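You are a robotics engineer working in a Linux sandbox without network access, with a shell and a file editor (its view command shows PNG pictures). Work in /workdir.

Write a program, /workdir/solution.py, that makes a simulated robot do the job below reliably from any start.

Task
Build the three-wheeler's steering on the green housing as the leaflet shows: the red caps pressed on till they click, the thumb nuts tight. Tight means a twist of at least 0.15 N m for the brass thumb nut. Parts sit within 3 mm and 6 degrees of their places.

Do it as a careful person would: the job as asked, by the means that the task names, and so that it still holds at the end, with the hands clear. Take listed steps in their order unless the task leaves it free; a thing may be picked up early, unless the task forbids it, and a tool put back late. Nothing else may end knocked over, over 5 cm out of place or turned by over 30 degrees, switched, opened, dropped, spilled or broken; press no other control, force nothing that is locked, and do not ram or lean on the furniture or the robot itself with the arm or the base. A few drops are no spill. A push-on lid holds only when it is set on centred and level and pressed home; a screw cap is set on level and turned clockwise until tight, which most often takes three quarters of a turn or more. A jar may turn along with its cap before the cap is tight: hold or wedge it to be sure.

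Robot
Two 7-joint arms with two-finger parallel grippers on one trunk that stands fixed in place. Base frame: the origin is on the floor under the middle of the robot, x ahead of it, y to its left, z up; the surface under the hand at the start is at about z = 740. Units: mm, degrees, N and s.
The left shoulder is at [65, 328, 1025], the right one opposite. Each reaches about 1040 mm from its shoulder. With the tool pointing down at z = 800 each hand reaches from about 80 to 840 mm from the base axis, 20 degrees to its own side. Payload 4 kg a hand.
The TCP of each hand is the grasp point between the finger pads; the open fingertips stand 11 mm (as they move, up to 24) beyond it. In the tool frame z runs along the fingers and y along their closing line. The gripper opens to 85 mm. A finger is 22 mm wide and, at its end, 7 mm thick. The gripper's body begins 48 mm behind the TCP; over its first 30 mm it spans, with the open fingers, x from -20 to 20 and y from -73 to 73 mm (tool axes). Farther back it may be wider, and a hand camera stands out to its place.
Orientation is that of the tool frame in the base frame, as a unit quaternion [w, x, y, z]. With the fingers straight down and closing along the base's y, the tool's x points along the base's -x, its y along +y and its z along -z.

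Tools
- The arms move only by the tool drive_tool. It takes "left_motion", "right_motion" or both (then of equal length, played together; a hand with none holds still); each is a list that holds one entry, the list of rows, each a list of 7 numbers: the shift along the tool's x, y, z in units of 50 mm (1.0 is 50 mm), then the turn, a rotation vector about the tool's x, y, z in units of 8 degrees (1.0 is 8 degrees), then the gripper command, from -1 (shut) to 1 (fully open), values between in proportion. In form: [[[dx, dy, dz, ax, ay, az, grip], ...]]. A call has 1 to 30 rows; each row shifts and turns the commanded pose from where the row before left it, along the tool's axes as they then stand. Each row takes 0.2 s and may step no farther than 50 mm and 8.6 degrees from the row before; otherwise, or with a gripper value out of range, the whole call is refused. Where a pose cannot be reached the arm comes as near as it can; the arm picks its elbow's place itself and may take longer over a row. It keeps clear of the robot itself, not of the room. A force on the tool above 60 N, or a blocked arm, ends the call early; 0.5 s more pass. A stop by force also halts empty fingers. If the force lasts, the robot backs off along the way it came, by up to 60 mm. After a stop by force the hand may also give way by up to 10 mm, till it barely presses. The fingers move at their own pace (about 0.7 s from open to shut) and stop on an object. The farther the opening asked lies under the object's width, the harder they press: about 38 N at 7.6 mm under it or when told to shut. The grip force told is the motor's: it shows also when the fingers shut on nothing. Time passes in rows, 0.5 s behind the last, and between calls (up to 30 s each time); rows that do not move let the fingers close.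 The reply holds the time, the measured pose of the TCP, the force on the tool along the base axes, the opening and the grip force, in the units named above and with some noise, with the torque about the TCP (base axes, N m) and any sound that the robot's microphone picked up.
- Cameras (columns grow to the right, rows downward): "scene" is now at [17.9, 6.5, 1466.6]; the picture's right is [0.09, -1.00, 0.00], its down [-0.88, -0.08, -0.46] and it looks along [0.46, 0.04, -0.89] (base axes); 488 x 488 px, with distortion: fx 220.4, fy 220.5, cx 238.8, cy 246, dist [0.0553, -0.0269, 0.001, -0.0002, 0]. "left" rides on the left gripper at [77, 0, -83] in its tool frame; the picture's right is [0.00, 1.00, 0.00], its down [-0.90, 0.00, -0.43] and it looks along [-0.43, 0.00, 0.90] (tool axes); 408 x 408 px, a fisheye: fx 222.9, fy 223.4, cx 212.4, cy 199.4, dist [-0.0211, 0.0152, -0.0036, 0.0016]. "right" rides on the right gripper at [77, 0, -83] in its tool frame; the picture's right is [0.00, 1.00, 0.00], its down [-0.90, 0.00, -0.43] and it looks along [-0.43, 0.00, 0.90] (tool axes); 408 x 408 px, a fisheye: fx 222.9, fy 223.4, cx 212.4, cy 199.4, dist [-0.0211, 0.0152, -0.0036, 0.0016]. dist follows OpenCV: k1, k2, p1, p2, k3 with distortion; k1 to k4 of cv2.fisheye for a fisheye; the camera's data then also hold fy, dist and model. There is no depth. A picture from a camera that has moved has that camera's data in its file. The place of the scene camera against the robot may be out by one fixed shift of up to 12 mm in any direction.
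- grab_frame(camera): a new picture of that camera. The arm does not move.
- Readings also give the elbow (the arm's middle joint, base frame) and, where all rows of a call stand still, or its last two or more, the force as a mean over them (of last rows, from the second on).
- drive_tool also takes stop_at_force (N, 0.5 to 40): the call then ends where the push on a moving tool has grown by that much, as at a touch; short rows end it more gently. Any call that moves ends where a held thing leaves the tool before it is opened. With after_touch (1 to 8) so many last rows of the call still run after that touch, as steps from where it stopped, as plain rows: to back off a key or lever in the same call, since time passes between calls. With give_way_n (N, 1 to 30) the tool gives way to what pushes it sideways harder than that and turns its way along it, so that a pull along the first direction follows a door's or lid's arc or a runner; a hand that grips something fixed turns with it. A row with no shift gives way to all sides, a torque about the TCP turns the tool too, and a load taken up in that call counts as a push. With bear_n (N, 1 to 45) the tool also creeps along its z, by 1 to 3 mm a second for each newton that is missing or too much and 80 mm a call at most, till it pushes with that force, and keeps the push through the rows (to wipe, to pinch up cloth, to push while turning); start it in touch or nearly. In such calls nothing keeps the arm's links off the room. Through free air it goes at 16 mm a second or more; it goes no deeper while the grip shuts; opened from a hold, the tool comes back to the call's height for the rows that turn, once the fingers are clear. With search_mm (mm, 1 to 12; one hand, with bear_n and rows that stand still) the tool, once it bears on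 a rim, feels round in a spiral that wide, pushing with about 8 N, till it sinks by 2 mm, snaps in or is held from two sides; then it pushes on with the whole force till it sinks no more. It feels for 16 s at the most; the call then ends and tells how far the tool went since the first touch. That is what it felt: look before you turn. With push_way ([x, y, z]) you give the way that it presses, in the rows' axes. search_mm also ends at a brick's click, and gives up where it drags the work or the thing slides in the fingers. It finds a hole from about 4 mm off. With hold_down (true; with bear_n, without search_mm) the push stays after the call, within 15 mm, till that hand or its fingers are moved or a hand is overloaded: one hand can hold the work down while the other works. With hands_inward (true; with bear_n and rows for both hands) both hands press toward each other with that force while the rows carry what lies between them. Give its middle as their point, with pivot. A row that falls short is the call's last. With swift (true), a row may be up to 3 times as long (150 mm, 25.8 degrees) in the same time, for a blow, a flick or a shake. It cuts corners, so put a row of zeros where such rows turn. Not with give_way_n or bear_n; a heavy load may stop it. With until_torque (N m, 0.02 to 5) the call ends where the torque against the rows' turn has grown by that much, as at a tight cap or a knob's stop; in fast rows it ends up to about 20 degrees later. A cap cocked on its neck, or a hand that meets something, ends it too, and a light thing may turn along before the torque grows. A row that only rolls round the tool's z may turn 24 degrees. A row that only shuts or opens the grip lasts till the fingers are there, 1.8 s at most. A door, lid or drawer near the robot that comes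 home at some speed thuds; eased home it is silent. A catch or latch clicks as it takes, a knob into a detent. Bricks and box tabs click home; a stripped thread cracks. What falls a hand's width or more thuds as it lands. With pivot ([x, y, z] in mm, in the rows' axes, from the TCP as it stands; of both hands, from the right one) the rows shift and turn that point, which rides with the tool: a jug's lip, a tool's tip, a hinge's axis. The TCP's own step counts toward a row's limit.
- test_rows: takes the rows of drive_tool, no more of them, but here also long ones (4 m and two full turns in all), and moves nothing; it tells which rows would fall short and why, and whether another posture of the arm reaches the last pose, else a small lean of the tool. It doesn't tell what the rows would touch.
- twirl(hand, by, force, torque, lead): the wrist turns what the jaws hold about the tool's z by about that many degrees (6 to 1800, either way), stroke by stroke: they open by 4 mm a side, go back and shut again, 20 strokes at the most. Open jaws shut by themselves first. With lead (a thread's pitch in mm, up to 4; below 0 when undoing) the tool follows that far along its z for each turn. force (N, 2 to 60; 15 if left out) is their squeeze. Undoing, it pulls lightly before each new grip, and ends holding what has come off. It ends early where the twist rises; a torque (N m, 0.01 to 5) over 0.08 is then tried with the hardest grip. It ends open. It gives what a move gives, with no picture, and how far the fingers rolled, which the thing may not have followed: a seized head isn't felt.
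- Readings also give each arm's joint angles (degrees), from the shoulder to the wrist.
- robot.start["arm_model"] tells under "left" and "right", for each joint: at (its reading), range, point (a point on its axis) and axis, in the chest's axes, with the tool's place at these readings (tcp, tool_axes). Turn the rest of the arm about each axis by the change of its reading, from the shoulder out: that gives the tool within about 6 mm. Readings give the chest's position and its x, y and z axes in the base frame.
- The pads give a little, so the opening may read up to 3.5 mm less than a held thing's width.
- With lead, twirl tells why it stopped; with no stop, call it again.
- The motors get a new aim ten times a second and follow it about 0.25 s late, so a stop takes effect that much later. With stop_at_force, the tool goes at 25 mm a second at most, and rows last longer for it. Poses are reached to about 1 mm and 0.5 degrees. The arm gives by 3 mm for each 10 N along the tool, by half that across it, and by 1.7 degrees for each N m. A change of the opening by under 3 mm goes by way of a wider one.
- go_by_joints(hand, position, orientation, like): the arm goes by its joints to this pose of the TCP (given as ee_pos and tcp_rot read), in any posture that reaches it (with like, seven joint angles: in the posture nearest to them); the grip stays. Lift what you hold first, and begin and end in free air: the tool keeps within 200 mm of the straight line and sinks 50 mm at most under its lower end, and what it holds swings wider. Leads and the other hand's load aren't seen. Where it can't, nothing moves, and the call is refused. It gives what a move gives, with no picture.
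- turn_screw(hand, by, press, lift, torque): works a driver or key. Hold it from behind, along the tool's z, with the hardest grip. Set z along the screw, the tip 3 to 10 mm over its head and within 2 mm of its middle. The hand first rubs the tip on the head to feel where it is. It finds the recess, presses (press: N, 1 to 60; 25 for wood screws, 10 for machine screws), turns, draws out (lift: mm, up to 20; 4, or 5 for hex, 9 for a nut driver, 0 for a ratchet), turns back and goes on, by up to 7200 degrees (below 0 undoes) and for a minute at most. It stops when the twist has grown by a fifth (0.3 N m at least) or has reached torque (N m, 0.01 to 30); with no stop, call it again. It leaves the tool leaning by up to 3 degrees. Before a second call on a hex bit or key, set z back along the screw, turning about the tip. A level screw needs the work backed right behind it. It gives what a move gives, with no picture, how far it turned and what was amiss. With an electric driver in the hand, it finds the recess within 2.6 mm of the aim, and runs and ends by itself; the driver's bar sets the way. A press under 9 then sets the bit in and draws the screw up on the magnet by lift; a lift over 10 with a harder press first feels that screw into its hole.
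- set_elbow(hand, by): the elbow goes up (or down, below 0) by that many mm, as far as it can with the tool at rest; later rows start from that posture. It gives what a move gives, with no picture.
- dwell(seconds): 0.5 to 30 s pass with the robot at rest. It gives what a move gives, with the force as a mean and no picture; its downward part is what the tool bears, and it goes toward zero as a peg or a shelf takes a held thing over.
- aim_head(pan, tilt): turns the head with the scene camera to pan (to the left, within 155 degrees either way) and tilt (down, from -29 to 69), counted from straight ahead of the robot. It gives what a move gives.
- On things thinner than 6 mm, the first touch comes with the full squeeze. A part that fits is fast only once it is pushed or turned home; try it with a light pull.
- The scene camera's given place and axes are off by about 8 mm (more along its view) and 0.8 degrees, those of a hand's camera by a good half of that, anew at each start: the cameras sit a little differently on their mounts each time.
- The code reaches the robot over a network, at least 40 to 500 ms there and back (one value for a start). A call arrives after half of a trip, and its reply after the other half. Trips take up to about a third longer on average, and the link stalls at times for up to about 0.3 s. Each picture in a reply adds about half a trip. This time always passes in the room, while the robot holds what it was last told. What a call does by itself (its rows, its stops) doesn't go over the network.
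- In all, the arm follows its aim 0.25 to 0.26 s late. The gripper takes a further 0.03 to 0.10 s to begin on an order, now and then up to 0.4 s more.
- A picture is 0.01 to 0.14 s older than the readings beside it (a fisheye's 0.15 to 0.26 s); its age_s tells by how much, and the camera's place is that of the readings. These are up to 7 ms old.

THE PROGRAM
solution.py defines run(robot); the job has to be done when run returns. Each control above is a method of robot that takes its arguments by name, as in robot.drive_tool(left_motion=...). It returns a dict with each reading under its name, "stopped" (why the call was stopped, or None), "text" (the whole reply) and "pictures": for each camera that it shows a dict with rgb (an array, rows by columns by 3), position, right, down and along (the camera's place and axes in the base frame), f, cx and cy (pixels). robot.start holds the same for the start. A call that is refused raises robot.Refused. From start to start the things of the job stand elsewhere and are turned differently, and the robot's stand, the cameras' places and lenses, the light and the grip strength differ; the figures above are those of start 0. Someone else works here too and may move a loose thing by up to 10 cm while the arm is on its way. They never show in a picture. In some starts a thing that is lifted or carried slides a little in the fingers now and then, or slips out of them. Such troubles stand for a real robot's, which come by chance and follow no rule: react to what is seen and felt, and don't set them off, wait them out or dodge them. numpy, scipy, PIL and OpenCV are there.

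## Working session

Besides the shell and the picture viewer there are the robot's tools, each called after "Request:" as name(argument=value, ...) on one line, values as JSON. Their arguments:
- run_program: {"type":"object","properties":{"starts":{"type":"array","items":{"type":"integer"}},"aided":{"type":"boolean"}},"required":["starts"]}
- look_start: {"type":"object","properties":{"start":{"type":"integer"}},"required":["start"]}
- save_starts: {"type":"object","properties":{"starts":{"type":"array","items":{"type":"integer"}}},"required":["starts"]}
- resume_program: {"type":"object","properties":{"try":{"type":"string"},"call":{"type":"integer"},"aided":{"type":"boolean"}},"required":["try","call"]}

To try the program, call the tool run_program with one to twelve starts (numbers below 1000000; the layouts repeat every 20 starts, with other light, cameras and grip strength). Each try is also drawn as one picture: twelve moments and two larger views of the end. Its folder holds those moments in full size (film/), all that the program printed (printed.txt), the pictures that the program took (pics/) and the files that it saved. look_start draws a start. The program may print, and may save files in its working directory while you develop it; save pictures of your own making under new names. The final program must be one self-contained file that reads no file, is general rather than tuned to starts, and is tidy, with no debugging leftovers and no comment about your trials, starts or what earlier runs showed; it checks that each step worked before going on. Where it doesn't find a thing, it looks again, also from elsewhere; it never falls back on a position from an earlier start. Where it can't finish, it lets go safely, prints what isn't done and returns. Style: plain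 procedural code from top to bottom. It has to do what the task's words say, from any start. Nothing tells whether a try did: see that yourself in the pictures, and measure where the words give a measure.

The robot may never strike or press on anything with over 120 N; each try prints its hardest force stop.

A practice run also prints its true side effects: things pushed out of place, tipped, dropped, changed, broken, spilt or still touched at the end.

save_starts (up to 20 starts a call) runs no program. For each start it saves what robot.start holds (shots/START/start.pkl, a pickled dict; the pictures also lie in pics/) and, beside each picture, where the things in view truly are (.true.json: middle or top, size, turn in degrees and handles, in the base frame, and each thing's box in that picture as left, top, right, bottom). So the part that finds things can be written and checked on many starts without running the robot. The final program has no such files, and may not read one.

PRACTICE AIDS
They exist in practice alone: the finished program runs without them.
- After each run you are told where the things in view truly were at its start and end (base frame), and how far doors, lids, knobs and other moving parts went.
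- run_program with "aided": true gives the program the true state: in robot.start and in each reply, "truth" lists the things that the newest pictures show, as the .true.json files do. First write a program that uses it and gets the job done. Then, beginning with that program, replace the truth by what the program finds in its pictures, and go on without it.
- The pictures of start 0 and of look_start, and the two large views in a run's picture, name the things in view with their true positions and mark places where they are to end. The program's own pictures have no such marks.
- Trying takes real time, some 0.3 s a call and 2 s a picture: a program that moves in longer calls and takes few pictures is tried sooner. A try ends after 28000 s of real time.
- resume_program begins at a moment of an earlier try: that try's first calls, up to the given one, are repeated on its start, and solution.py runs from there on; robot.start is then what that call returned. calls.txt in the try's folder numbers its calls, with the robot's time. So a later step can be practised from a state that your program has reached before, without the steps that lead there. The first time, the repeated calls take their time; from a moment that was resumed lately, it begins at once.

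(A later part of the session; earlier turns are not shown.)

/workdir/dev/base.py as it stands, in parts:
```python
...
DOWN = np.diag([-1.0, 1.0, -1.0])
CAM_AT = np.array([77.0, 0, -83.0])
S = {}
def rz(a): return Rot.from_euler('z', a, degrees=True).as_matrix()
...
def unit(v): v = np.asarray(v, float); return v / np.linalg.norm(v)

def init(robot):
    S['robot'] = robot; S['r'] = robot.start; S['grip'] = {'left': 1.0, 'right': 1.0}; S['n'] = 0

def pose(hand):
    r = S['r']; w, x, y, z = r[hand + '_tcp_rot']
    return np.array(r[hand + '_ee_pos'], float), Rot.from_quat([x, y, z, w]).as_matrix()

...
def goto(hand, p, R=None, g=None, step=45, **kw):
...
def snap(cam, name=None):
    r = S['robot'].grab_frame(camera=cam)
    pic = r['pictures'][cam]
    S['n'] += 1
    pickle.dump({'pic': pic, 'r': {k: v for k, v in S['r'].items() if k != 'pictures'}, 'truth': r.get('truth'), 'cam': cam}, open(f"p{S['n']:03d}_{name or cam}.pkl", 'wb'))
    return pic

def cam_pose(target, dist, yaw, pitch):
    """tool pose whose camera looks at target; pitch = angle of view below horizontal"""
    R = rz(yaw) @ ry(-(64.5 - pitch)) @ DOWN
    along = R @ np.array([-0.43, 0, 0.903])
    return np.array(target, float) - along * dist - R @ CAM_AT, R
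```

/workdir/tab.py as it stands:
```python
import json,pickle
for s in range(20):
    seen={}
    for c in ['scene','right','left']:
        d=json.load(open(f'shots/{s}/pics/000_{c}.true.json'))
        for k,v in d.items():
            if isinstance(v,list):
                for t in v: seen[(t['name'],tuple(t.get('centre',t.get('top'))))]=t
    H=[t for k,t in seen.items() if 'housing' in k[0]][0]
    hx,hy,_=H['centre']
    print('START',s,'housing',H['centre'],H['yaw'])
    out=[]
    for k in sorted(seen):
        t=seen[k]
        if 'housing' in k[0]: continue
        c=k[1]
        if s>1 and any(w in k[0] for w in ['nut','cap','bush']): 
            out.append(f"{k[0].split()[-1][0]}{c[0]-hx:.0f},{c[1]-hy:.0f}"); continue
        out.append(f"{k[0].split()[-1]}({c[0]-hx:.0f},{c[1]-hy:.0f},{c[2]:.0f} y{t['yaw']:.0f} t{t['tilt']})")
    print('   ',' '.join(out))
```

Request:
run_program(starts=[0], aided=true)

```text
start 0: the program ran to its end; ended at 32 s after 28 calls; force stops 0; side effects: none; picture: runs/003_start0/film.png
truly, at the start (base frame, mm): white nylon bush middle [566.0, 331.0, 762.0], turned -90.0 degrees; pink wheel knuckle middle [792.0, 595.0, 770.0], turned -103.0 degrees; yellow return block middle [847.0, 374.0, 748.0], turned -150.0 degrees; white nylon bush middle [566.0, -59.0, 762.0], turned -90.0 degrees; pink wheel knuckle middle [496.0, -316.0, 772.0], turned 120.0 degrees; yellow return block middle [709.0, 6.0, 760.0], turned 58.0 degrees; silver track rod middle [683.0, 276.0, 769.0], turned -13.0 degrees; blue clamp plate middle [776.0, 31.0, 766.0], turned -90.0 degrees; orange reflector middle [725.0, 72.0, 766.0], turned -179.0 degrees; red push-on cap middle [566.0, 391.0, 766.0], turned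 90.0 degrees; brass thumb nut middle [566.0, 451.0, 766.0], turned 90.0 degrees; red push-on cap middle [566.0, -119.0, 766.0], turned 90.0 degrees; brass thumb nut middle [566.0, -179.0, 766.0], turned 90.0 degrees; green steering housing middle [637.0, 136.0, 811.0], turned -90.0 degrees
truly, at the end (base frame, mm): white nylon bush middle [566.0, 331.0, 762.0], turned -90.0 degrees; pink wheel knuckle middle [792.0, 595.0, 770.0], turned -103.0 degrees; yellow return block middle [847.0, 374.0, 748.0], turned -150.0 degrees; white nylon bush middle [566.0, -59.0, 762.0], turned -90.0 degrees; pink wheel knuckle middle [496.0, -316.0, 772.0], turned 120.0 degrees; yellow return block middle [709.0, 6.0, 760.0], turned 58.0 degrees; silver track rod middle [683.0, 276.0, 769.0], turned -13.0 degrees; blue clamp plate middle [776.0, 31.0, 766.0], turned -90.0 degrees; orange reflector middle [725.0, 72.0, 766.0], turned -179.0 degrees; red push-on cap middle [566.0, 391.0, 766.0], turned 90.0 degrees; brass thumb nut middle [566.0, 451.0, 766.0], turned 90.0 degrees; red push-on cap middle [566.0, -119.0, 766.0], turned 90.0 degrees; brass thumb nut middle [566.0, -179.0, 766.0], turned 90.0 degrees; steering leaflet middle [928.0, 136.0, 873.0], turned -90.0 degrees; steering board middle [666.0, 136.0, 776.0], turned -90.0 degrees; green steering housing middle [637.0, 136.0, 811.0], turned -90.0 degrees
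torque', 'right_opening', 'right_finger_force', 'right_joint angles', 'right_elbow', 'chest position', 'chest axes', 'head pan, tilt', 'truth', 'pictures', 'arm_model'])
goto right [ 400 -300 1100] err [ 3.2  3.6 -1.4] [0.   0.   0.11]
goto left [ 758.4  136.  1077.3] err [ 1.7  1.6 -0.1] [-0.15 -0.17  0.06]
time: 5.9
left_ee_pos: [760.1, 137.6, 1077.2]
left_tcp_rot: [0.38, -0.001, 0.925, -0.001]
left_ft_force: [0.2, 0.0, -0.5]
left_wrist_torque: [-0.05, 0.02, 0.01]
left_opening: 85.4
left_finger_force: 0.0
left_joint angles: [165.3, -47.9, 107.1, 76.6, 84.9, 63.0, 114.9]
left_elbow: [360.4, 394.7, 1311.5]
right_ee_pos: [403.3, -296.8, 1098.7]
right_tcp_rot: [0.0, 0.0, 1.0, 0.0]
right_ft_force: [0.0, -1.0, -0.5]
right_wrist_torque: [0.05, -0.02, -0.01]
right_opening: 85.2
right_finger_force: 0.1
right_joint angles: [-9.4, 5.1, -16.3, 91.7, 1.4, 83.5, 173.1]
right_elbow: [95.4, -341.2, 1445.1]
left joints allow a turn about the tool's z of: [60.0, -290.0]
chest position: [-0.1, -0.1, 1024.9]
chest axes: [[1.0, 0.0, 0.0], [0.0, 1.0, 0.0], [0.0, 0.0, 1.0]]
head pan, tilt: [5.0, 62.5] dict_keys(['stopped', 'text', 'time', 'left_ee_pos', 'left_tcp_rot', 'left_ft_force', 'left_wrist_torque', 'left_opening', 'left_finger_force', 'left_joint angles', 'left_elbow', 'right_ee_pos', 'right_tcp_rot', 'right_ft_force', 'right_wrist_torque', 'right_opening', 'right_finger_force', 'right_joint angles', 'right_elbow', "left joints allow a turn about the tool's z of", 'chest position', 'chest axes', 'head pan, tilt', 'truth', 'pictures']) dict_keys([])
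goto left [ 758.4  136.  1017.3] err [-1.8 -0.2 -0.8] [0.32 0.09 0.13]
goto left [ 895.7  276.  1010.9] err [-0.5 -0.7  1.3] [-0.17  0.05 -0.19]
goto left [ 895.7  186.  1010.9] err [-1.5 -0.3 -0.9] [-0.07  0.05 -0.15]
goto left [ 895.7   86.  1010.9] err [ 0.7 64.2 -0.4] [-0.07  0.05 -0.15]
goto left [ 895.7   -4.  1010.9] err [  0.7 154.3  -0.5] [-0.07  0.05 -0.15]
goto left [859.7 276.  930.9] err [-1.8  1.   1.8] [ 0.02 -0.06  0.26]
goto left [859.7 186.  930.9] err [ 0.3 -0.7 -1. ] [ 0.02 -0.06  0.26]
goto left [859.7  86.  930.9] err [-2.4  9.5  0.8] [ 0.04  0.05 -0.11]
goto left [859.7  -4.  930.9] err [-2.8 98.7  0.8] [ 0.15  0.05 -0.07]
goto left [840.5 276.  867.5] err [ 1.  -5.   0.4] [-0.58 -0.05 -0.51]
goto left [840.5 186.  867.5] err [ 1.2  3.3 -3.8] [0.61 0.18 0.4 ]
goto left [840.5  86.  867.5] err [-0.4 38.1  0.5] [ 0.02 -0.16  0.36]
goto left [840.5  -4.  867.5] err [ -0.7 127.6   0.7] [-0.14 -0.3   0.08]
```

```bash
cd /workdir; ls runs/003_start0 runs/003_start0/*/ | head -80; cat runs/003_start0/calls.txt | head
```

```text
runs/003_start0:
calls.txt
film
film.png
p001_left.pkl
p002_left.pkl
p003_left.pkl
p004_left.pkl
p005_left.pkl
p006_left.pkl
p007_left.pkl
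p008_left.pkl
p009_left.pkl
p010_left.pkl
p011_left.pkl
p012_left.pkl
p013_left.pkl
pics
printed.txt
solution.py

runs/003_start0/film/:
00_0s.png
01_6s.png
02_6s.png
03_12s.png
04_12s.png
05_19s.png
06_19s.png
07_25s.png
08_25s.png
09_30s.png
10_30s.png
11_32s.png

runs/003_start0/pics/:
000_left.json
000_left.png
000_right.json
000_right.png
000_scene.json
000_scene.png
005_left.json
005_left.png
007_left.json
007_left.png
010_left.json
010_left.png
012_left.json
012_left.png
014_left.json
014_left.png
017_left.json
017_left.png
019_left.json
019_left.png
021_left.json
021_left.png
024_left.json
024_left.png
026_left.json
026_left.png
028_left.json
028_left.png
031_left.json
031_left.png
033_left.json
033_left.png
1 2.4 s drive_tool
2 5.9 s drive_tool
3 7.9 s drive_tool
4 8.2 s grab_frame
5 10.0 s drive_tool
6 10.3 s grab_frame
7 12.4 s drive_tool
8 12.6 s grab_frame
9 15.1 s drive_tool
10 15.4 s grab_frame
```

```bash
cd /workdir && cat > mont.py <<'E'
import sys,pickle,numpy as np,cv2,glob
# usage: mont.py cols scale rot files...
cols=int(sys.argv[1]); sc=float(sys.argv[2]); rot=int(sys.argv[3]); ims=[]
for f in sys.argv[4:]:
    im=pickle.load(open(f,'rb'))['pic']['rgb'][...,::-1] if f.endswith('pkl') else cv2.imread(f)
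    if rot: im=im[::-1,::-1]
    im=cv2.resize(np.ascontiguousarray(im),None,fx=sc,fy=sc,interpolation=cv2.INTER_CUBIC)
    cv2.putText(im,f.split('/')[-1][:-4],(4,14),0,0.45,(0,255,255),1)
    ims.append(im)
h=max(i.shape[0] for i in ims); w=max(i.shape[1] for i in ims)
ims=[cv2.copyMakeBorder(i,0,h-i.shape[0],0,w-i.shape[1],0) for i in ims]
while len(ims)%cols: ims.append(ims[0]*0)
cv2.imwrite('pics/m.png',np.vstack([np.hstack(ims[i:i+cols]) for i in range(0,len(ims),cols)]))
E
python3 mont.py 1 3 1 runs/003_start0/p001_left.pkl
```

```text
(no output)
```

View /workdir/pics/m.png

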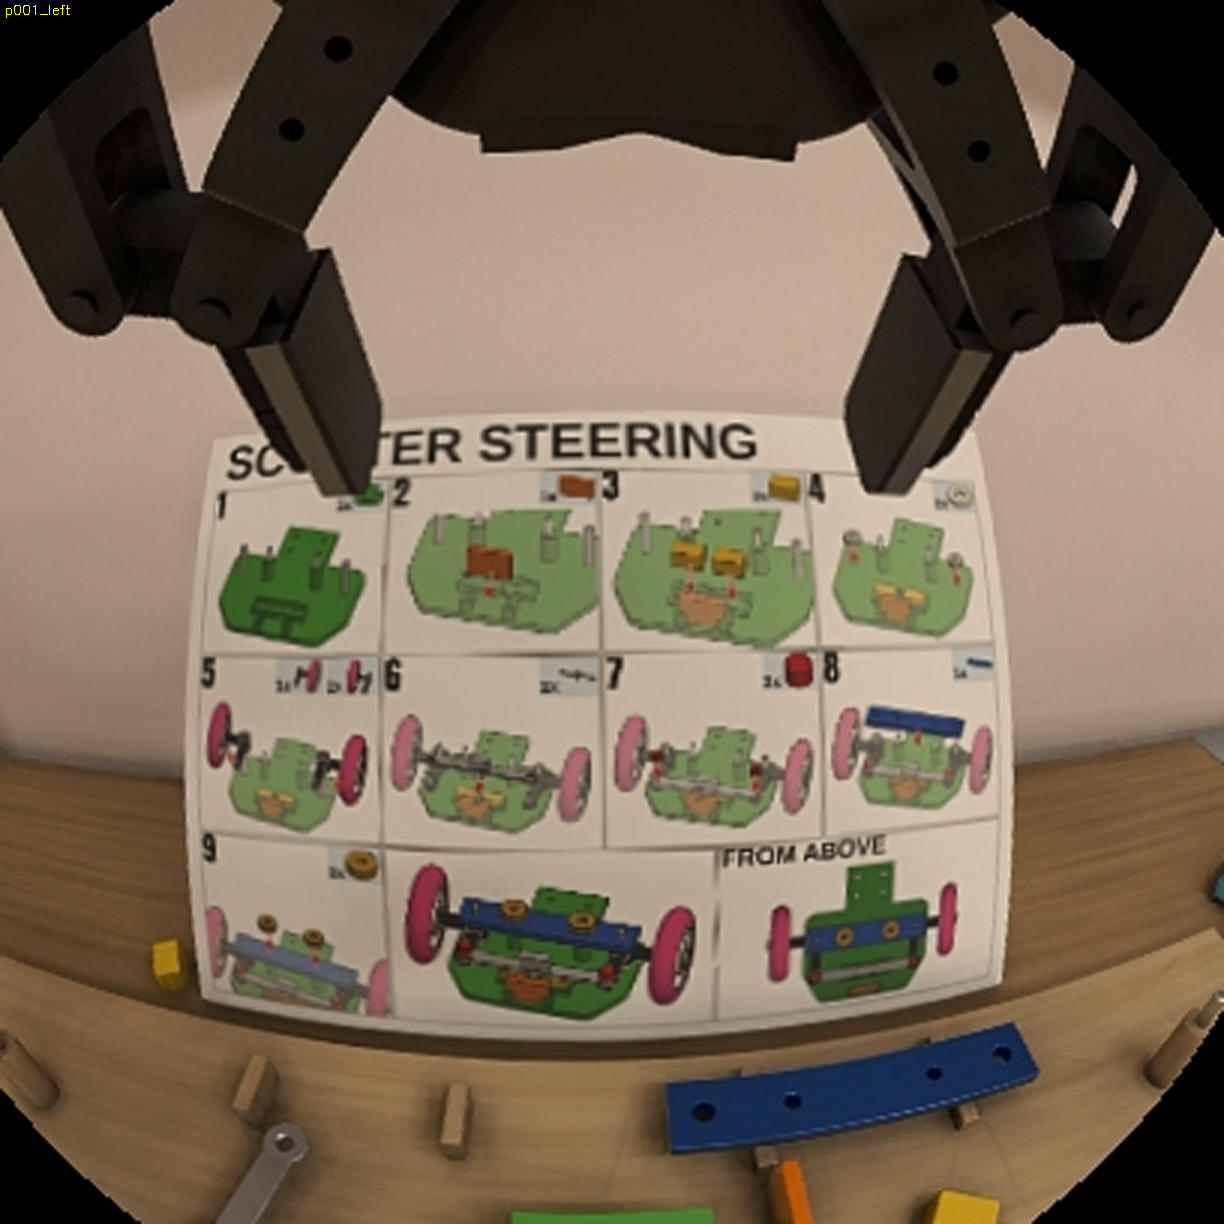

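```bash
cd /workdir && python3 - <<'E'
import pickle,numpy as np,cv2
ims=[]
for i in [3,4,6,7,8,10,11,12]:
    im=pickle.load(open(f'runs/003_start0/p{i:03d}_left.pkl','rb'))['pic']['rgb'][::-1,::-1,::-1][130:330,50:350]
    ims.append(cv2.resize(np.ascontiguousarray(im),None,fx=2.6,fy=2.6,interpolation=cv2.INTER_CUBIC))
cv2.imwrite('pics/m.png',np.vstack([np.hstack([ims[1],ims[2]]),np.hstack([ims[4],ims[7]])]))
E
```

```text
(no output)
```

View /workdir/pics/m.png

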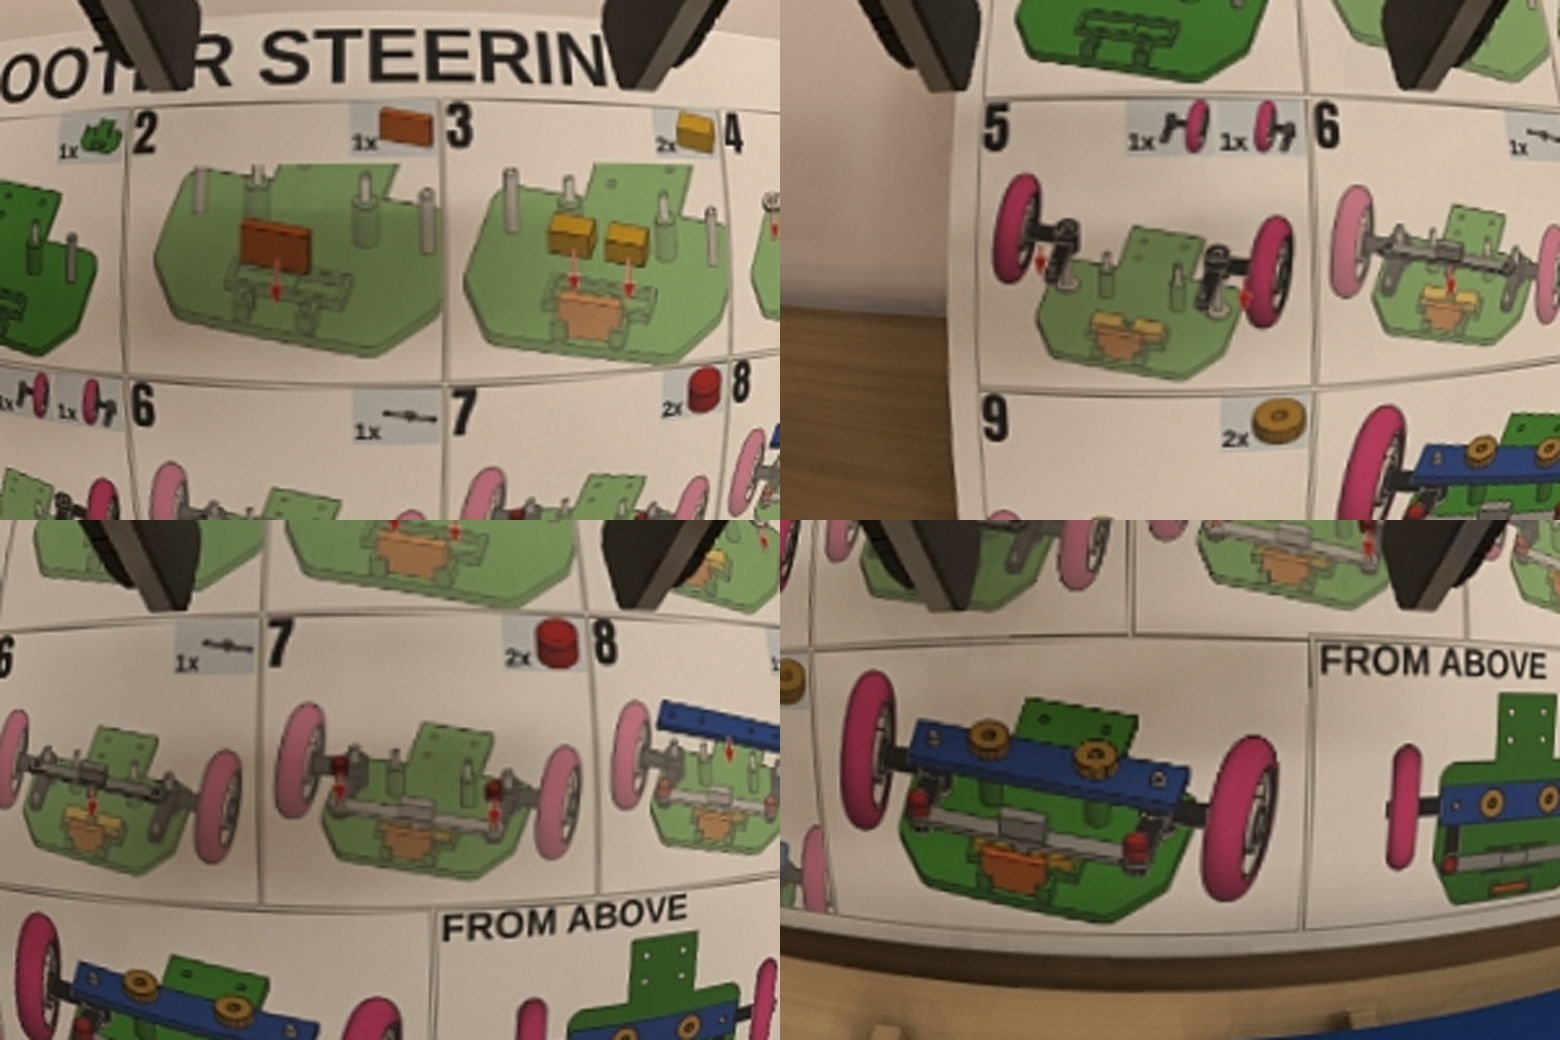

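```bash
cd /workdir
cat >> dev/base.py <<'E'

def fk(hand, q):
    m = S['robot'].start['arm_model'][hand]
    R = np.eye(3); t = np.array(S['robot'].start['chest position'], float); pts = []; axs = []
    for qi, at, p, a in zip(q, m['at'], m['point'], m['axis']):
        p = np.array(p); a = unit(a)
        pts.append(R @ p + t); axs.append(R @ a)
        Ri = cv2.Rodrigues(a * np.radians(qi - at))[0]
        t = t + R @ (p - Ri @ p); R = R @ Ri
    return R @ np.array(m['tcp']) + t, R @ np.array(m['tool_axes']).T, np.array(pts), np.array(axs)

HOME = {'left': np.array([-10, 20, 30, 85, -10, 80, 0.]), 'right': np.array([10, 20, -30, 85, 10, 80, 0.])}
def ik(hand, p, R, q0=None):
    lim = np.array(S['robot'].start['arm_model'][hand]['range']) + [6, -6]
    best = None
    for j7 in ((0, 120, -120) if q0 is None else (None,)):
        q = HOME[hand].copy() if q0 is None else np.array(q0, float)
        if j7 is not None: q[6] = j7
        for it in range(60):
            pp, RR, pts, axs = fk(hand, q)
            e = np.r_[(p - pp) / 300, Rot.from_matrix(R @ RR.T).as_rotvec()]
            J = np.vstack([np.cross(axs, pp - pts).T / 300, axs.T])
            Ji = J.T @ np.linalg.inv(J @ J.T + 1e-3 * np.eye(6))
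            dq = Ji @ e
            if it < 40: dq += (np.eye(7) - Ji @ J) @ (np.radians(HOME[hand] - q) * [.1, .1, .3, .1, .1, .1, .03])
            q = np.clip(q + np.degrees(dq) * min(1, .5 / np.abs(dq).max()), lim[:, 0], lim[:, 1])
        c = np.linalg.norm(e)
        if best is None or c < best[0] - 1e-4: best = (c, q)
    return best[1], best[0] < 0.004

def quat(R):
    x, y, z, w = Rot.from_matrix(R).as_quat(); return [float(w), float(x), float(y), float(z)]

def jgo(hand, p, R):
    q, ok = ik(hand, np.array(p, float), R)
    if not ok: print('no ik', hand, np.round(p)); return False
    try:
        S['r'] = S['robot'].go_by_joints(hand=hand, position=[float(v) for v in p], orientation=quat(R), like=[float(v) for v in q])
    except S['robot'].Refused as e:
        print('refused', e); return False
    p1, R1 = pose(hand)
    print('jgo', hand, np.round(p), 'err', np.round(p1 - p, 1), np.round(np.degrees(Rot.from_matrix(R1 @ R.T).as_rotvec()), 2), np.round(np.array(S['r'][hand + '_joint angles']) - q), S['r']['time'], S['r']['stopped'])
    return True

def things(name, r=None):
    return [t for t in (r or S['robot'].start)['truth'] if name in t['name']]

def orbit(hand, c, name, dist=165, yaws=(0, 60, 120, 180, 240, 300), pitches=(88, 60, 35)):
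    for yaw in yaws:
        p, R = cam_pose(c, dist, yaw, 70)
        if not jgo(hand, p + [0, 0, 120], R): continue
        for pitch in pitches:
            p, R = cam_pose(c, dist, yaw, pitch)
            cam = p + R @ CAM_AT
            if not ik(hand, p, R, S['r'][hand + '_joint angles'])[1]: continue
            w = p - R[:, 2] * 250
            hx = things('housing')[0]['centre'][0]
            if any(v[0] + 50 > hx + 194 + (v[2] - 740) * .45 for v in (cam, w)): continue
            goto(hand, p, R); S['r'] = S['robot'].dwell(seconds=0.5); snap(hand, f'{name}_{yaw}_{pitch}')
        p, R = cam_pose(c, dist, yaw, 70)
        goto(hand, p + [0, 0, 120], R)
E
cat > dev/t2.py <<'E'
def run(robot):
    init(robot)
    hx, hy, _ = things('housing')[0]['centre']
    jgo('left', [400, 350, 1050], rz(-90) @ DOWN)
    jgo('right', [400, -350, 1050], rz(90) @ DOWN)
    orbit('left', [hx, hy, 810], 'housing', 190, yaws=(0, 45, 90, 180, 270, 315))
    orbit('left', [hx-55, hy, 800], 'front', 150, yaws=(0, 270, 315), pitches=(88, 65, 45))
    for k in things('knuckle'):
        if k['centre'][1] > hy: orbit('left', k['centre'], 'kl', 180)
    orbit('left', things('rod')[0]['centre'], 'rod', 170, yaws=(0, 270, 315))
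    for n in ('nut', 'cap', 'bush'):
        orbit('left', [t for t in things(n) if t['centre'][1] > hy][0]['centre'], n, 130, yaws=(0,), pitches=(88, 60, 35))
    jgo('left', [400, 350, 1050], rz(-90) @ DOWN)
    for k in things('knuckle'):
        if k['centre'][1] < hy: orbit('right', k['centre'], 'kr', 180)
    orbit('right', things('plate')[0]['centre'], 'plate', 170, yaws=(0, 90, 45))
    orbit('right', things('reflector')[0]['centre'], 'refl', 170, yaws=(45,))
E
cat dev/base.py dev/t2.py > solution.py
```

```text
(no output)
```

Request:
run_program(starts=[6], aided=true)

```text
start 6: the program ran to its end; ended at 440 s after 248 calls; force stops 0; side effects: none; picture: runs/004_start6/film.png
truly, at the start (base frame, mm): white nylon bush middle [516.0, 281.0, 762.0], turned -90.0 degrees; pink wheel knuckle middle [636.0, 421.0, 782.0], turned 18.0 degrees; yellow return block middle [676.0, 3.0, 760.0], turned 6.0 degrees; white nylon bush middle [516.0, -109.0, 762.0], turned -90.0 degrees; pink wheel knuckle middle [624.0, -179.0, 782.0], turned 81.0 degrees; yellow return block middle [678.0, 153.0, 760.0], turned -27.0 degrees; silver track rod middle [726.0, 191.0, 772.0], turned -90.0 degrees; blue clamp plate middle [726.0, -19.0, 766.0], turned -90.0 degrees; orange reflector middle [605.0, -23.0, 766.0], turned -138.0 degrees; red push-on cap middle [516.0, 341.0, 766.0], turned 90.0 degrees; brass thumb nut middle [516.0, 401.0, 766.0], turned 90.0 degrees; red push-on cap middle [516.0, -169.0, 766.0], turned 90.0 degrees; brass thumb nut middle [516.0, -229.0, 766.0], turned 90.0 degrees; green steering housing middle [587.0, 86.0, 811.0], turned -90.0 degrees; steering board middle [616.0, 86.0, 776.0], turned -90.0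 degrees
truly, at the end (base frame, mm): white nylon bush middle [516.0, 281.0, 762.0], turned -90.0 degrees; pink wheel knuckle middle [636.0, 421.0, 782.0], turned 18.0 degrees; yellow return block middle [676.0, 3.0, 760.0], turned 6.0 degrees; white nylon bush middle [516.0, -109.0, 762.0], turned -90.0 degrees; pink wheel knuckle middle [624.0, -179.0, 782.0], turned 81.0 degrees; yellow return block middle [678.0, 153.0, 760.0], turned -27.0 degrees; silver track rod middle [726.0, 191.0, 772.0], turned -90.0 degrees; blue clamp plate middle [726.0, -19.0, 766.0], turned -90.0 degrees; orange reflector middle [605.0, -23.0, 766.0], turned -138.0 degrees; red push-on cap middle [516.0, 341.0, 766.0], turned 90.0 degrees; brass thumb nut middle [516.0, 401.0, 766.0], turned 90.0 degrees; red push-on cap middle [516.0, -169.0, 766.0], turned 90.0 degrees; brass thumb nut middle [516.0, -229.0, 766.0], turned 90.0 degrees; green steering housing middle [588.0, 86.0, 811.0], turned -90.0 degrees; teal t-shirt middle [726.0, -438.0, 775.0], its own corners (two of the hem, then the upper outer ends) [[731.0, -357.0, 742.0], [749.0, -433.0, 741.0], [628.0, -454.0, 741.0], [799.0, -377.0, 743.0]], the middle of its top edge [674.0, -530.0, 742.0], 17% lying open; steering board middle [616.0, 86.0, 776.0], turned -90.0 degrees
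  914.2] err [-1.   1.6  0.1] [ 0.23 -0.34 -0.01]
jgo left [ 400  350 1050] err [-0.1 -0.3 -0.5] [-0.16 -0.16  0.16] [ 2. -0.  2.  0. -0. -0.  0.] 334.6 None
jgo right [ 631. -179.  981.] err [-0.1  0.2 -0. ] [-0.01 -0.11 -0.23] [-1.  0. -2.  0.  1.  0. -1.] 347.7 None
goto right [ 617.4 -179.   861.3] err [ 1.3 -1.3  1.9] [-0.01  0.14  0.23]
goto right [ 584.5 -179.   851. ] err [-1.1  0.4 -1.1] [ 0.   -0.05  0.  ]
goto right [ 631.2 -179.   981.2] err [0.4 1.  0.8] [ 0.47 -0.11  0.21]
jgo right [ 628. -173.  981.] err [ 0.3  0.  -0.2] [-0.07 -0.11  0.06] [ 0. -0.  1.  0. -1. -0.  0.] 371.9 None
goto right [ 639.7 -151.9  855.1] err [-1.5 -1.9  0.7] [ 0.09  0.   -0.07]
goto right [ 620.7 -184.7  861.3] err [ 0.4  1.6 -1.3] [-0.16 -0.1   0.05]
goto right [ 604.2 -213.2  851. ] err [ 0.9 -0.1 -0.2] [0.03 0.35 0.  ]
goto right [ 627.6 -172.7  981.2] err [ 2.1  1.3 -1.3] [ 0.3  -0.3  -0.04]
jgo right [ 620. -173.  981.] err [ 0.8 -0.3 -0.6] [ 0.18 -0.17 -0.2 ] [ 0. -0.  1.  0. -1. -1.  0.] 387.6 None
goto right [ 608.3 -151.9  855.1] err [-3.1  0.8  0.8] [0.07 0.32 0.43]
goto right [ 627.3 -184.7  861.3] err [ 0.1 -0.1  0.6] [-0.32  0.05 -0.05]
goto right [ 643.8 -213.2  851. ] err [ 0.6  1.3 -0. ] [ 0.24 -0.22  0.  ]
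goto right [ 620.4 -172.7  981.2] err [ 0.4 -2.8 -0.7] [-0.22  0.06 -0.32]
jgo right [ 617. -179.  981.] err [-0.4  0.1  0.1] [0.11 0.11 0.12] [-0.  0. -1. -0.  0.  0. -0.] 405.1 None
goto right [ 592.7 -179.   855.1] err [-1.1  0.1 -0.2] [ 0.05  0.07 -0.22]
goto right [ 630.6 -179.   861.3] err [ 0.7 -0.6  1.1] [-0.35 -0.49 -0.1 ]
goto right [ 616.8 -179.   981.2] err [1.  1.7 0.4] [0.11 0.23 0.01]
jgo right [ 620. -185.  981.] err [-0.6  0.1 -0.2] [-0.13  0.   -0.1 ] [-0.  0. -1.  0.  1.  0. -1.] 417.0 None
goto right [ 608.3 -206.1  855.1] err [-1.1  1.4  0.6] [ 0.16  0.01 -0.04]
goto right [ 627.3 -173.3  861.3] err [ 1.1 -1.6 -0.8] [-0.2   0.01 -0.19]
goto right [ 620.4 -185.3  981.2] err [ 0.2  0.4 -0. ] [ 0.24 -0.19  0.11]
jgo right [ 628. -185.  981.] err [0.3 0.4 0.1] [-0.08  0.11 -0.21] [ 0.  0.  0. -1.  0.  0. -0.] 429.0 None
goto right [ 639.7 -206.1  855.1] err [-2.9  0.5  0.2] [-0.16  0.02  0.34]
goto right [ 620.7 -173.3  861.3] err [ 2.8 -0.2 -0.4] [ 0.52 -0.18 -0.3 ]
goto right [ 604.2 -144.8  851. ] err [ 0.5 -0.5  0.2] [-0.21 -0.12 -0.34]
goto right [ 627.6 -185.3  981.2] err [-1.1  0.7  0.1] [-0.12 -0.02  0.61]
no ik right [737. -19. 956.]
no ik right [726.  -8. 956.]
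no ik right [734. -11. 956.]
no ik right [613. -15. 956.]
```

```bash
cd /workdir; ls runs; ls runs/*start6/ | grep pkl | tr '\n' ' '
```

```text
002_start1
003_start0
004_start6
p001_housing_0_60.pkl p002_housing_0_35.pkl p003_housing_45_88.pkl p004_housing_45_60.pkl p005_housing_45_35.pkl p006_housing_90_88.pkl p007_housing_90_60.pkl p008_housing_90_35.pkl p009_housing_180_88.pkl p010_housing_180_60.pkl p011_housing_270_88.pkl p012_housing_270_60.pkl p013_housing_270_35.pkl p014_housing_315_60.pkl p015_housing_315_35.pkl p016_front_0_88.pkl p017_front_0_65.pkl p018_front_0_45.pkl p019_front_270_88.pkl p020_front_270_65.pkl p021_front_270_45.pkl p022_front_315_88.pkl p023_front_315_65.pkl p024_front_315_45.pkl p025_kl_0_60.pkl p026_kl_0_35.pkl p027_kl_60_88.pkl p028_kl_60_60.pkl p029_kl_60_35.pkl p030_kl_120_88.pkl p031_kl_120_60.pkl p032_kl_120_35.pkl p033_kl_180_88.pkl p034_kl_180_60.pkl p035_kl_240_88.pkl p036_kl_240_60.pkl p037_kl_300_88.pkl p038_kl_300_60.pkl p039_kl_300_35.pkl p040_rod_270_60.pkl p041_rod_270_35.pkl p042_nut_0_88.pkl p043_nut_0_60.pkl p044_nut_0_35.pkl p045_cap_0_88.pkl p046_cap_0_60.pkl p047_cap_0_35.pkl p048_bush_0_88.pkl p049_bush_0_60.pkl p050_bush_0_35.pkl p051_kr_0_60.pkl p052_kr_0_35.pkl p053_kr_60_88.pkl p054_kr_60_60.pkl p055_kr_60_35.pkl p056_kr_120_88.pkl p057_kr_120_60.pkl p058_kr_120_35.pkl p059_kr_180_88.pkl p060_kr_180_60.pkl p061_kr_240_88.pkl p062_kr_240_60.pkl p063_kr_300_88.pkl p064_kr_300_60.pkl p065_kr_300_35.pkl 
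```

```bash
cd /workdir && cat > crop.py <<'E'
import sys,pickle,numpy as np,cv2,glob
# usage: crop.py run cols scale halfw halfh ids...   (centre crop, rotated 180)
run=sys.argv[1]; cols=int(sys.argv[2]); sc=float(sys.argv[3]); hw=int(sys.argv[4]); hh=int(sys.argv[5]); ims=[]
for i in sys.argv[6:]:
    f=glob.glob(f'runs/{run}*/p{int(i):03d}_*.pkl')[0]
    pic=pickle.load(open(f,'rb'))['pic']; cx,cy=int(pic['cx']),int(pic['cy'])
    im=pic['rgb'][cy-hh:cy+hh,cx-hw:cx+hw][::-1,::-1,::-1]
    im=(255*(im/255.)**0.75).astype(np.uint8)
    im=cv2.resize(np.ascontiguousarray(im),None,fx=sc,fy=sc,interpolation=cv2.INTER_CUBIC)
    cv2.putText(im,f.split('/')[-1][:-4],(4,14),0,0.45,(0,255,255),1)
    ims.append(im)
while len(ims)%cols: ims.append(ims[0]*0)
cv2.imwrite('pics/m.png',np.vstack([np.hstack(ims[i:i+cols]) for i in range(0,len(ims),cols)]))
E
python3 crop.py 004 2 3 130 100 1 2 11 13
```

```text
(no output)
```

View /workdir/pics/m.png

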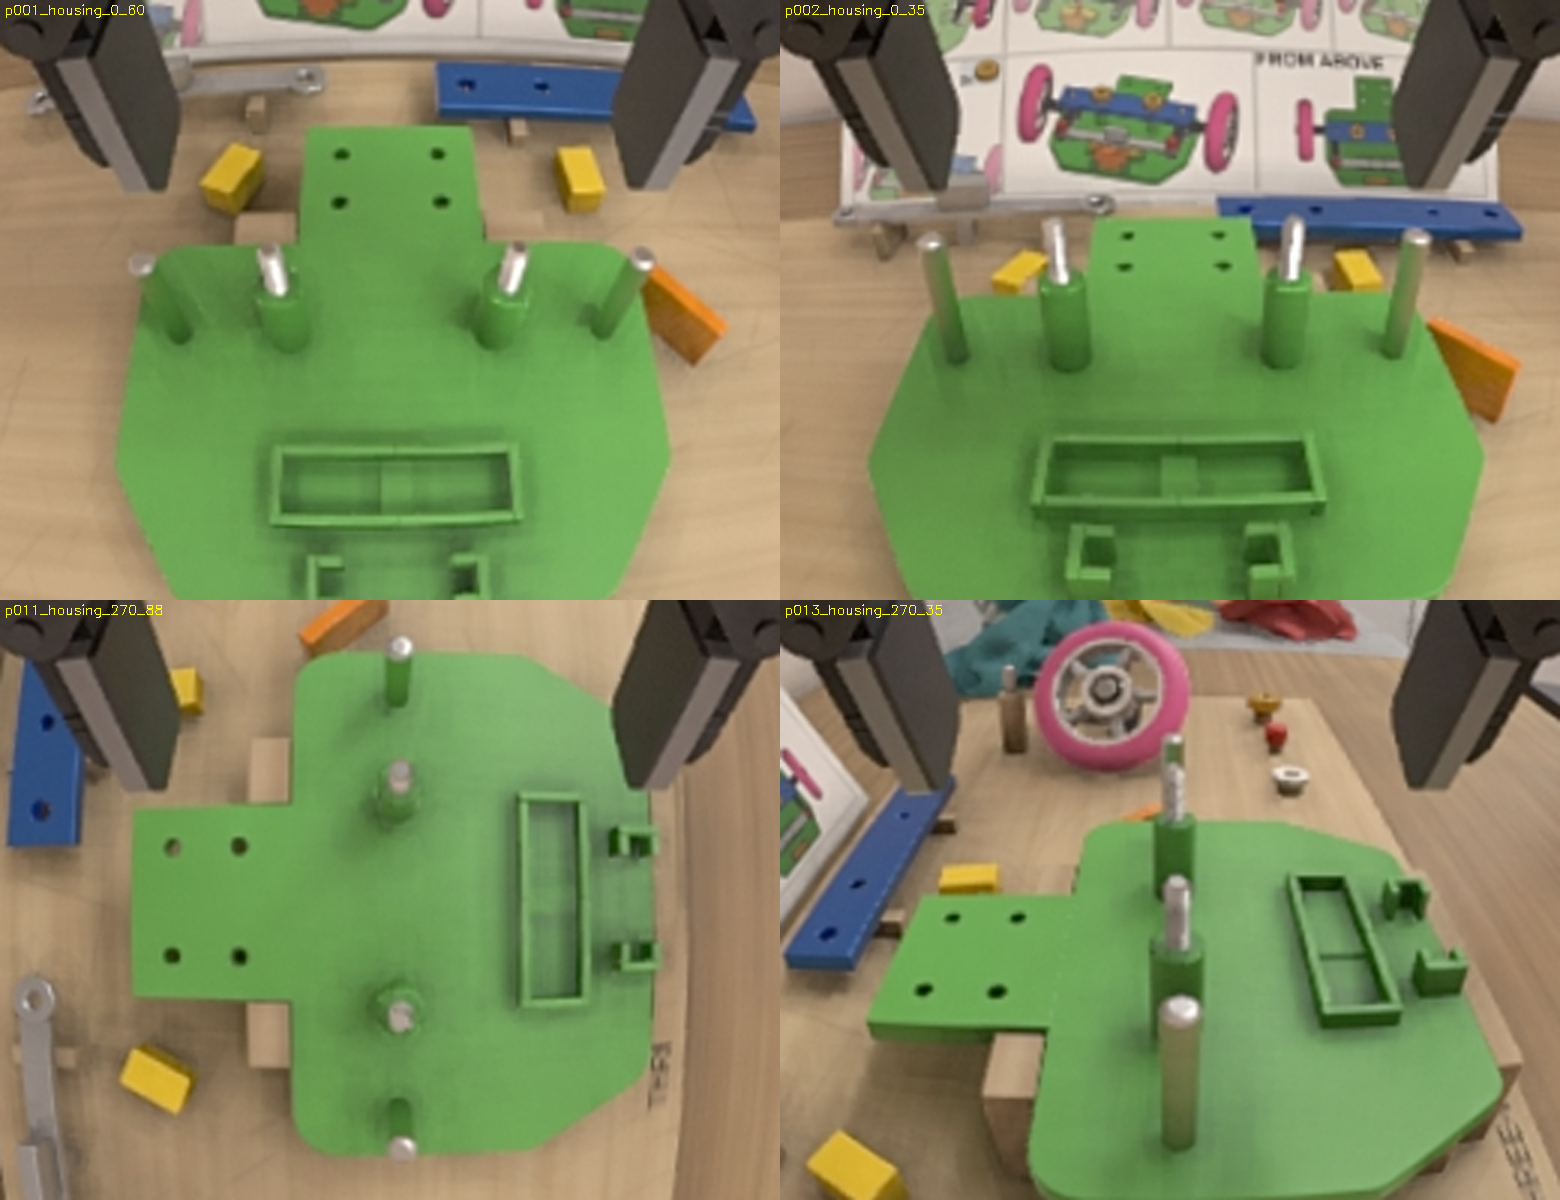

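```bash
cd /workdir && python3 crop.py 004 4 2.1 95 85 25 26 27 28 29 30 31 32 34 36 38 39
```

```text
(no output)
```

View /workdir/pics/m.png

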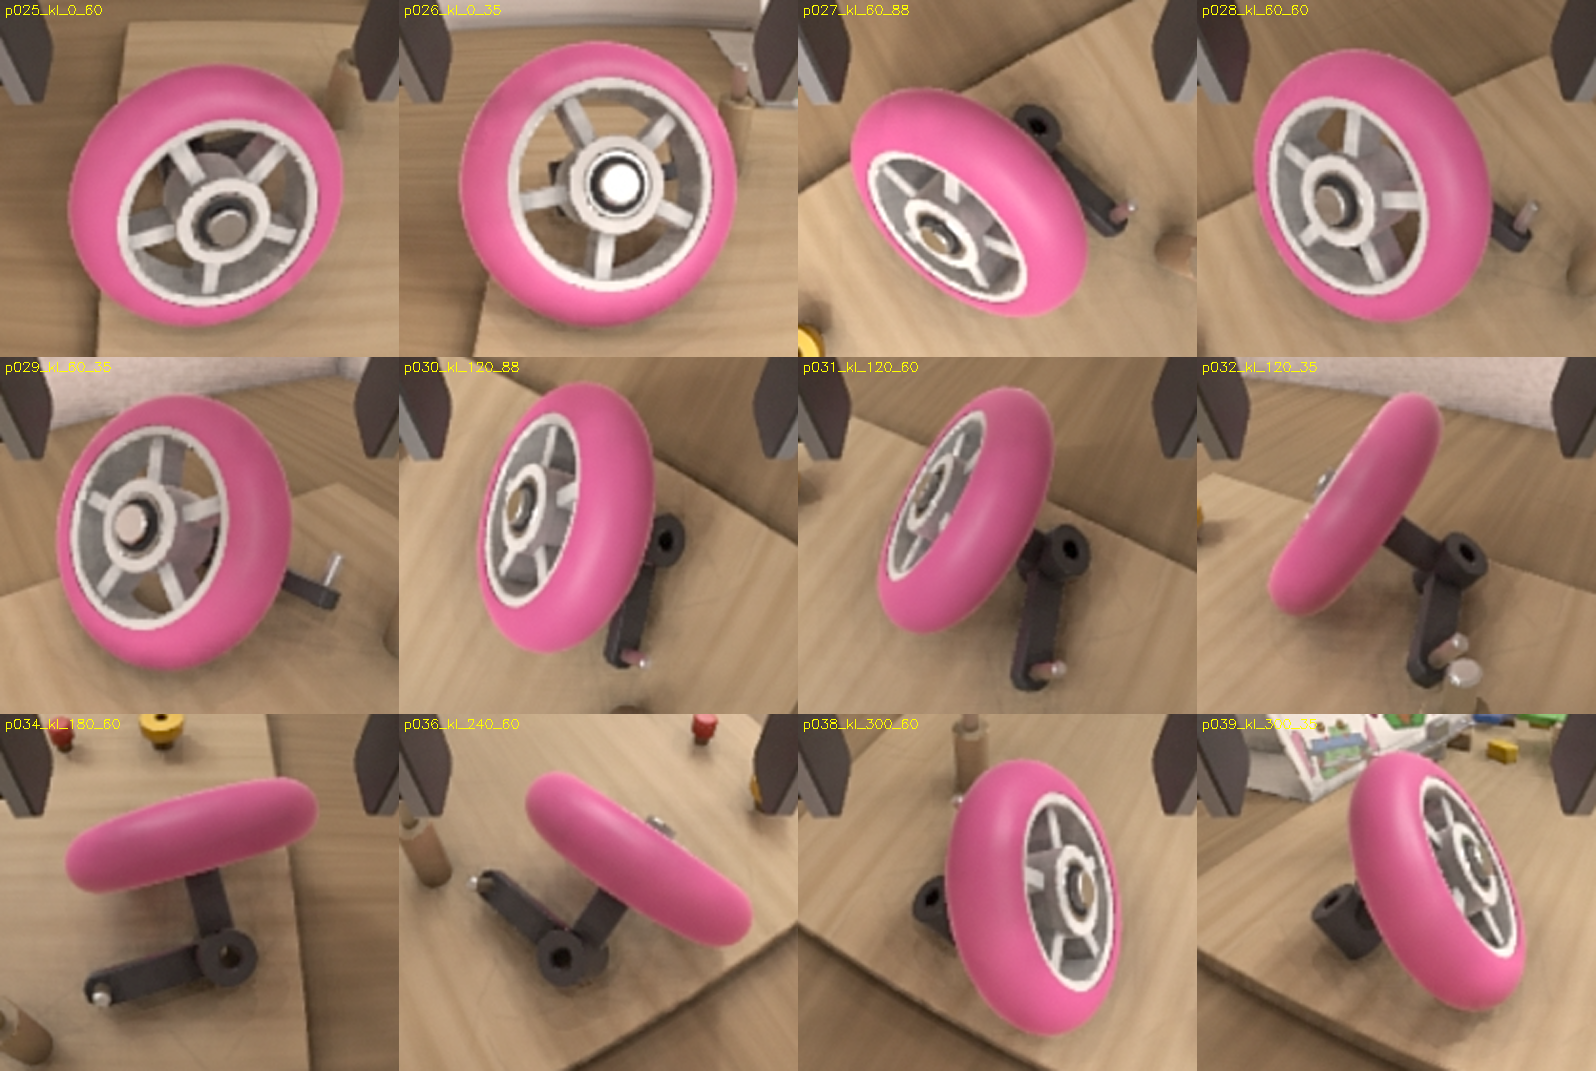

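```bash
cd /workdir && python3 crop.py 004 6 4 33 33 42 44 45 47 48 50 && cp pics/m.png pics/a.png && python3 crop.py 004 2 3.0 132 100 40 41 && python3 -c "
import cv2,numpy as np,pickle
a=cv2.imread('pics/a.png');b=cv2.imread('pics/m.png')
c=pickle.load(open('runs/004_start6/p016_front_0_88.pkl','rb'))['pic']['rgb'][::-1,::-1,::-1][150:350,64:328]
d=pickle.load(open('runs/004_start6/p018_front_0_45.pkl','rb'))['pic']['rgb'][::-1,::-1,::-1][170:370,64:328]
c=cv2.resize(np.hstack([c,d]),None,fx=3,fy=3,interpolation=cv2.INTER_CUBIC)
cv2.imwrite('pics/m.png',np.vstack([a,b,c]))"
```

```text
(no output)
```

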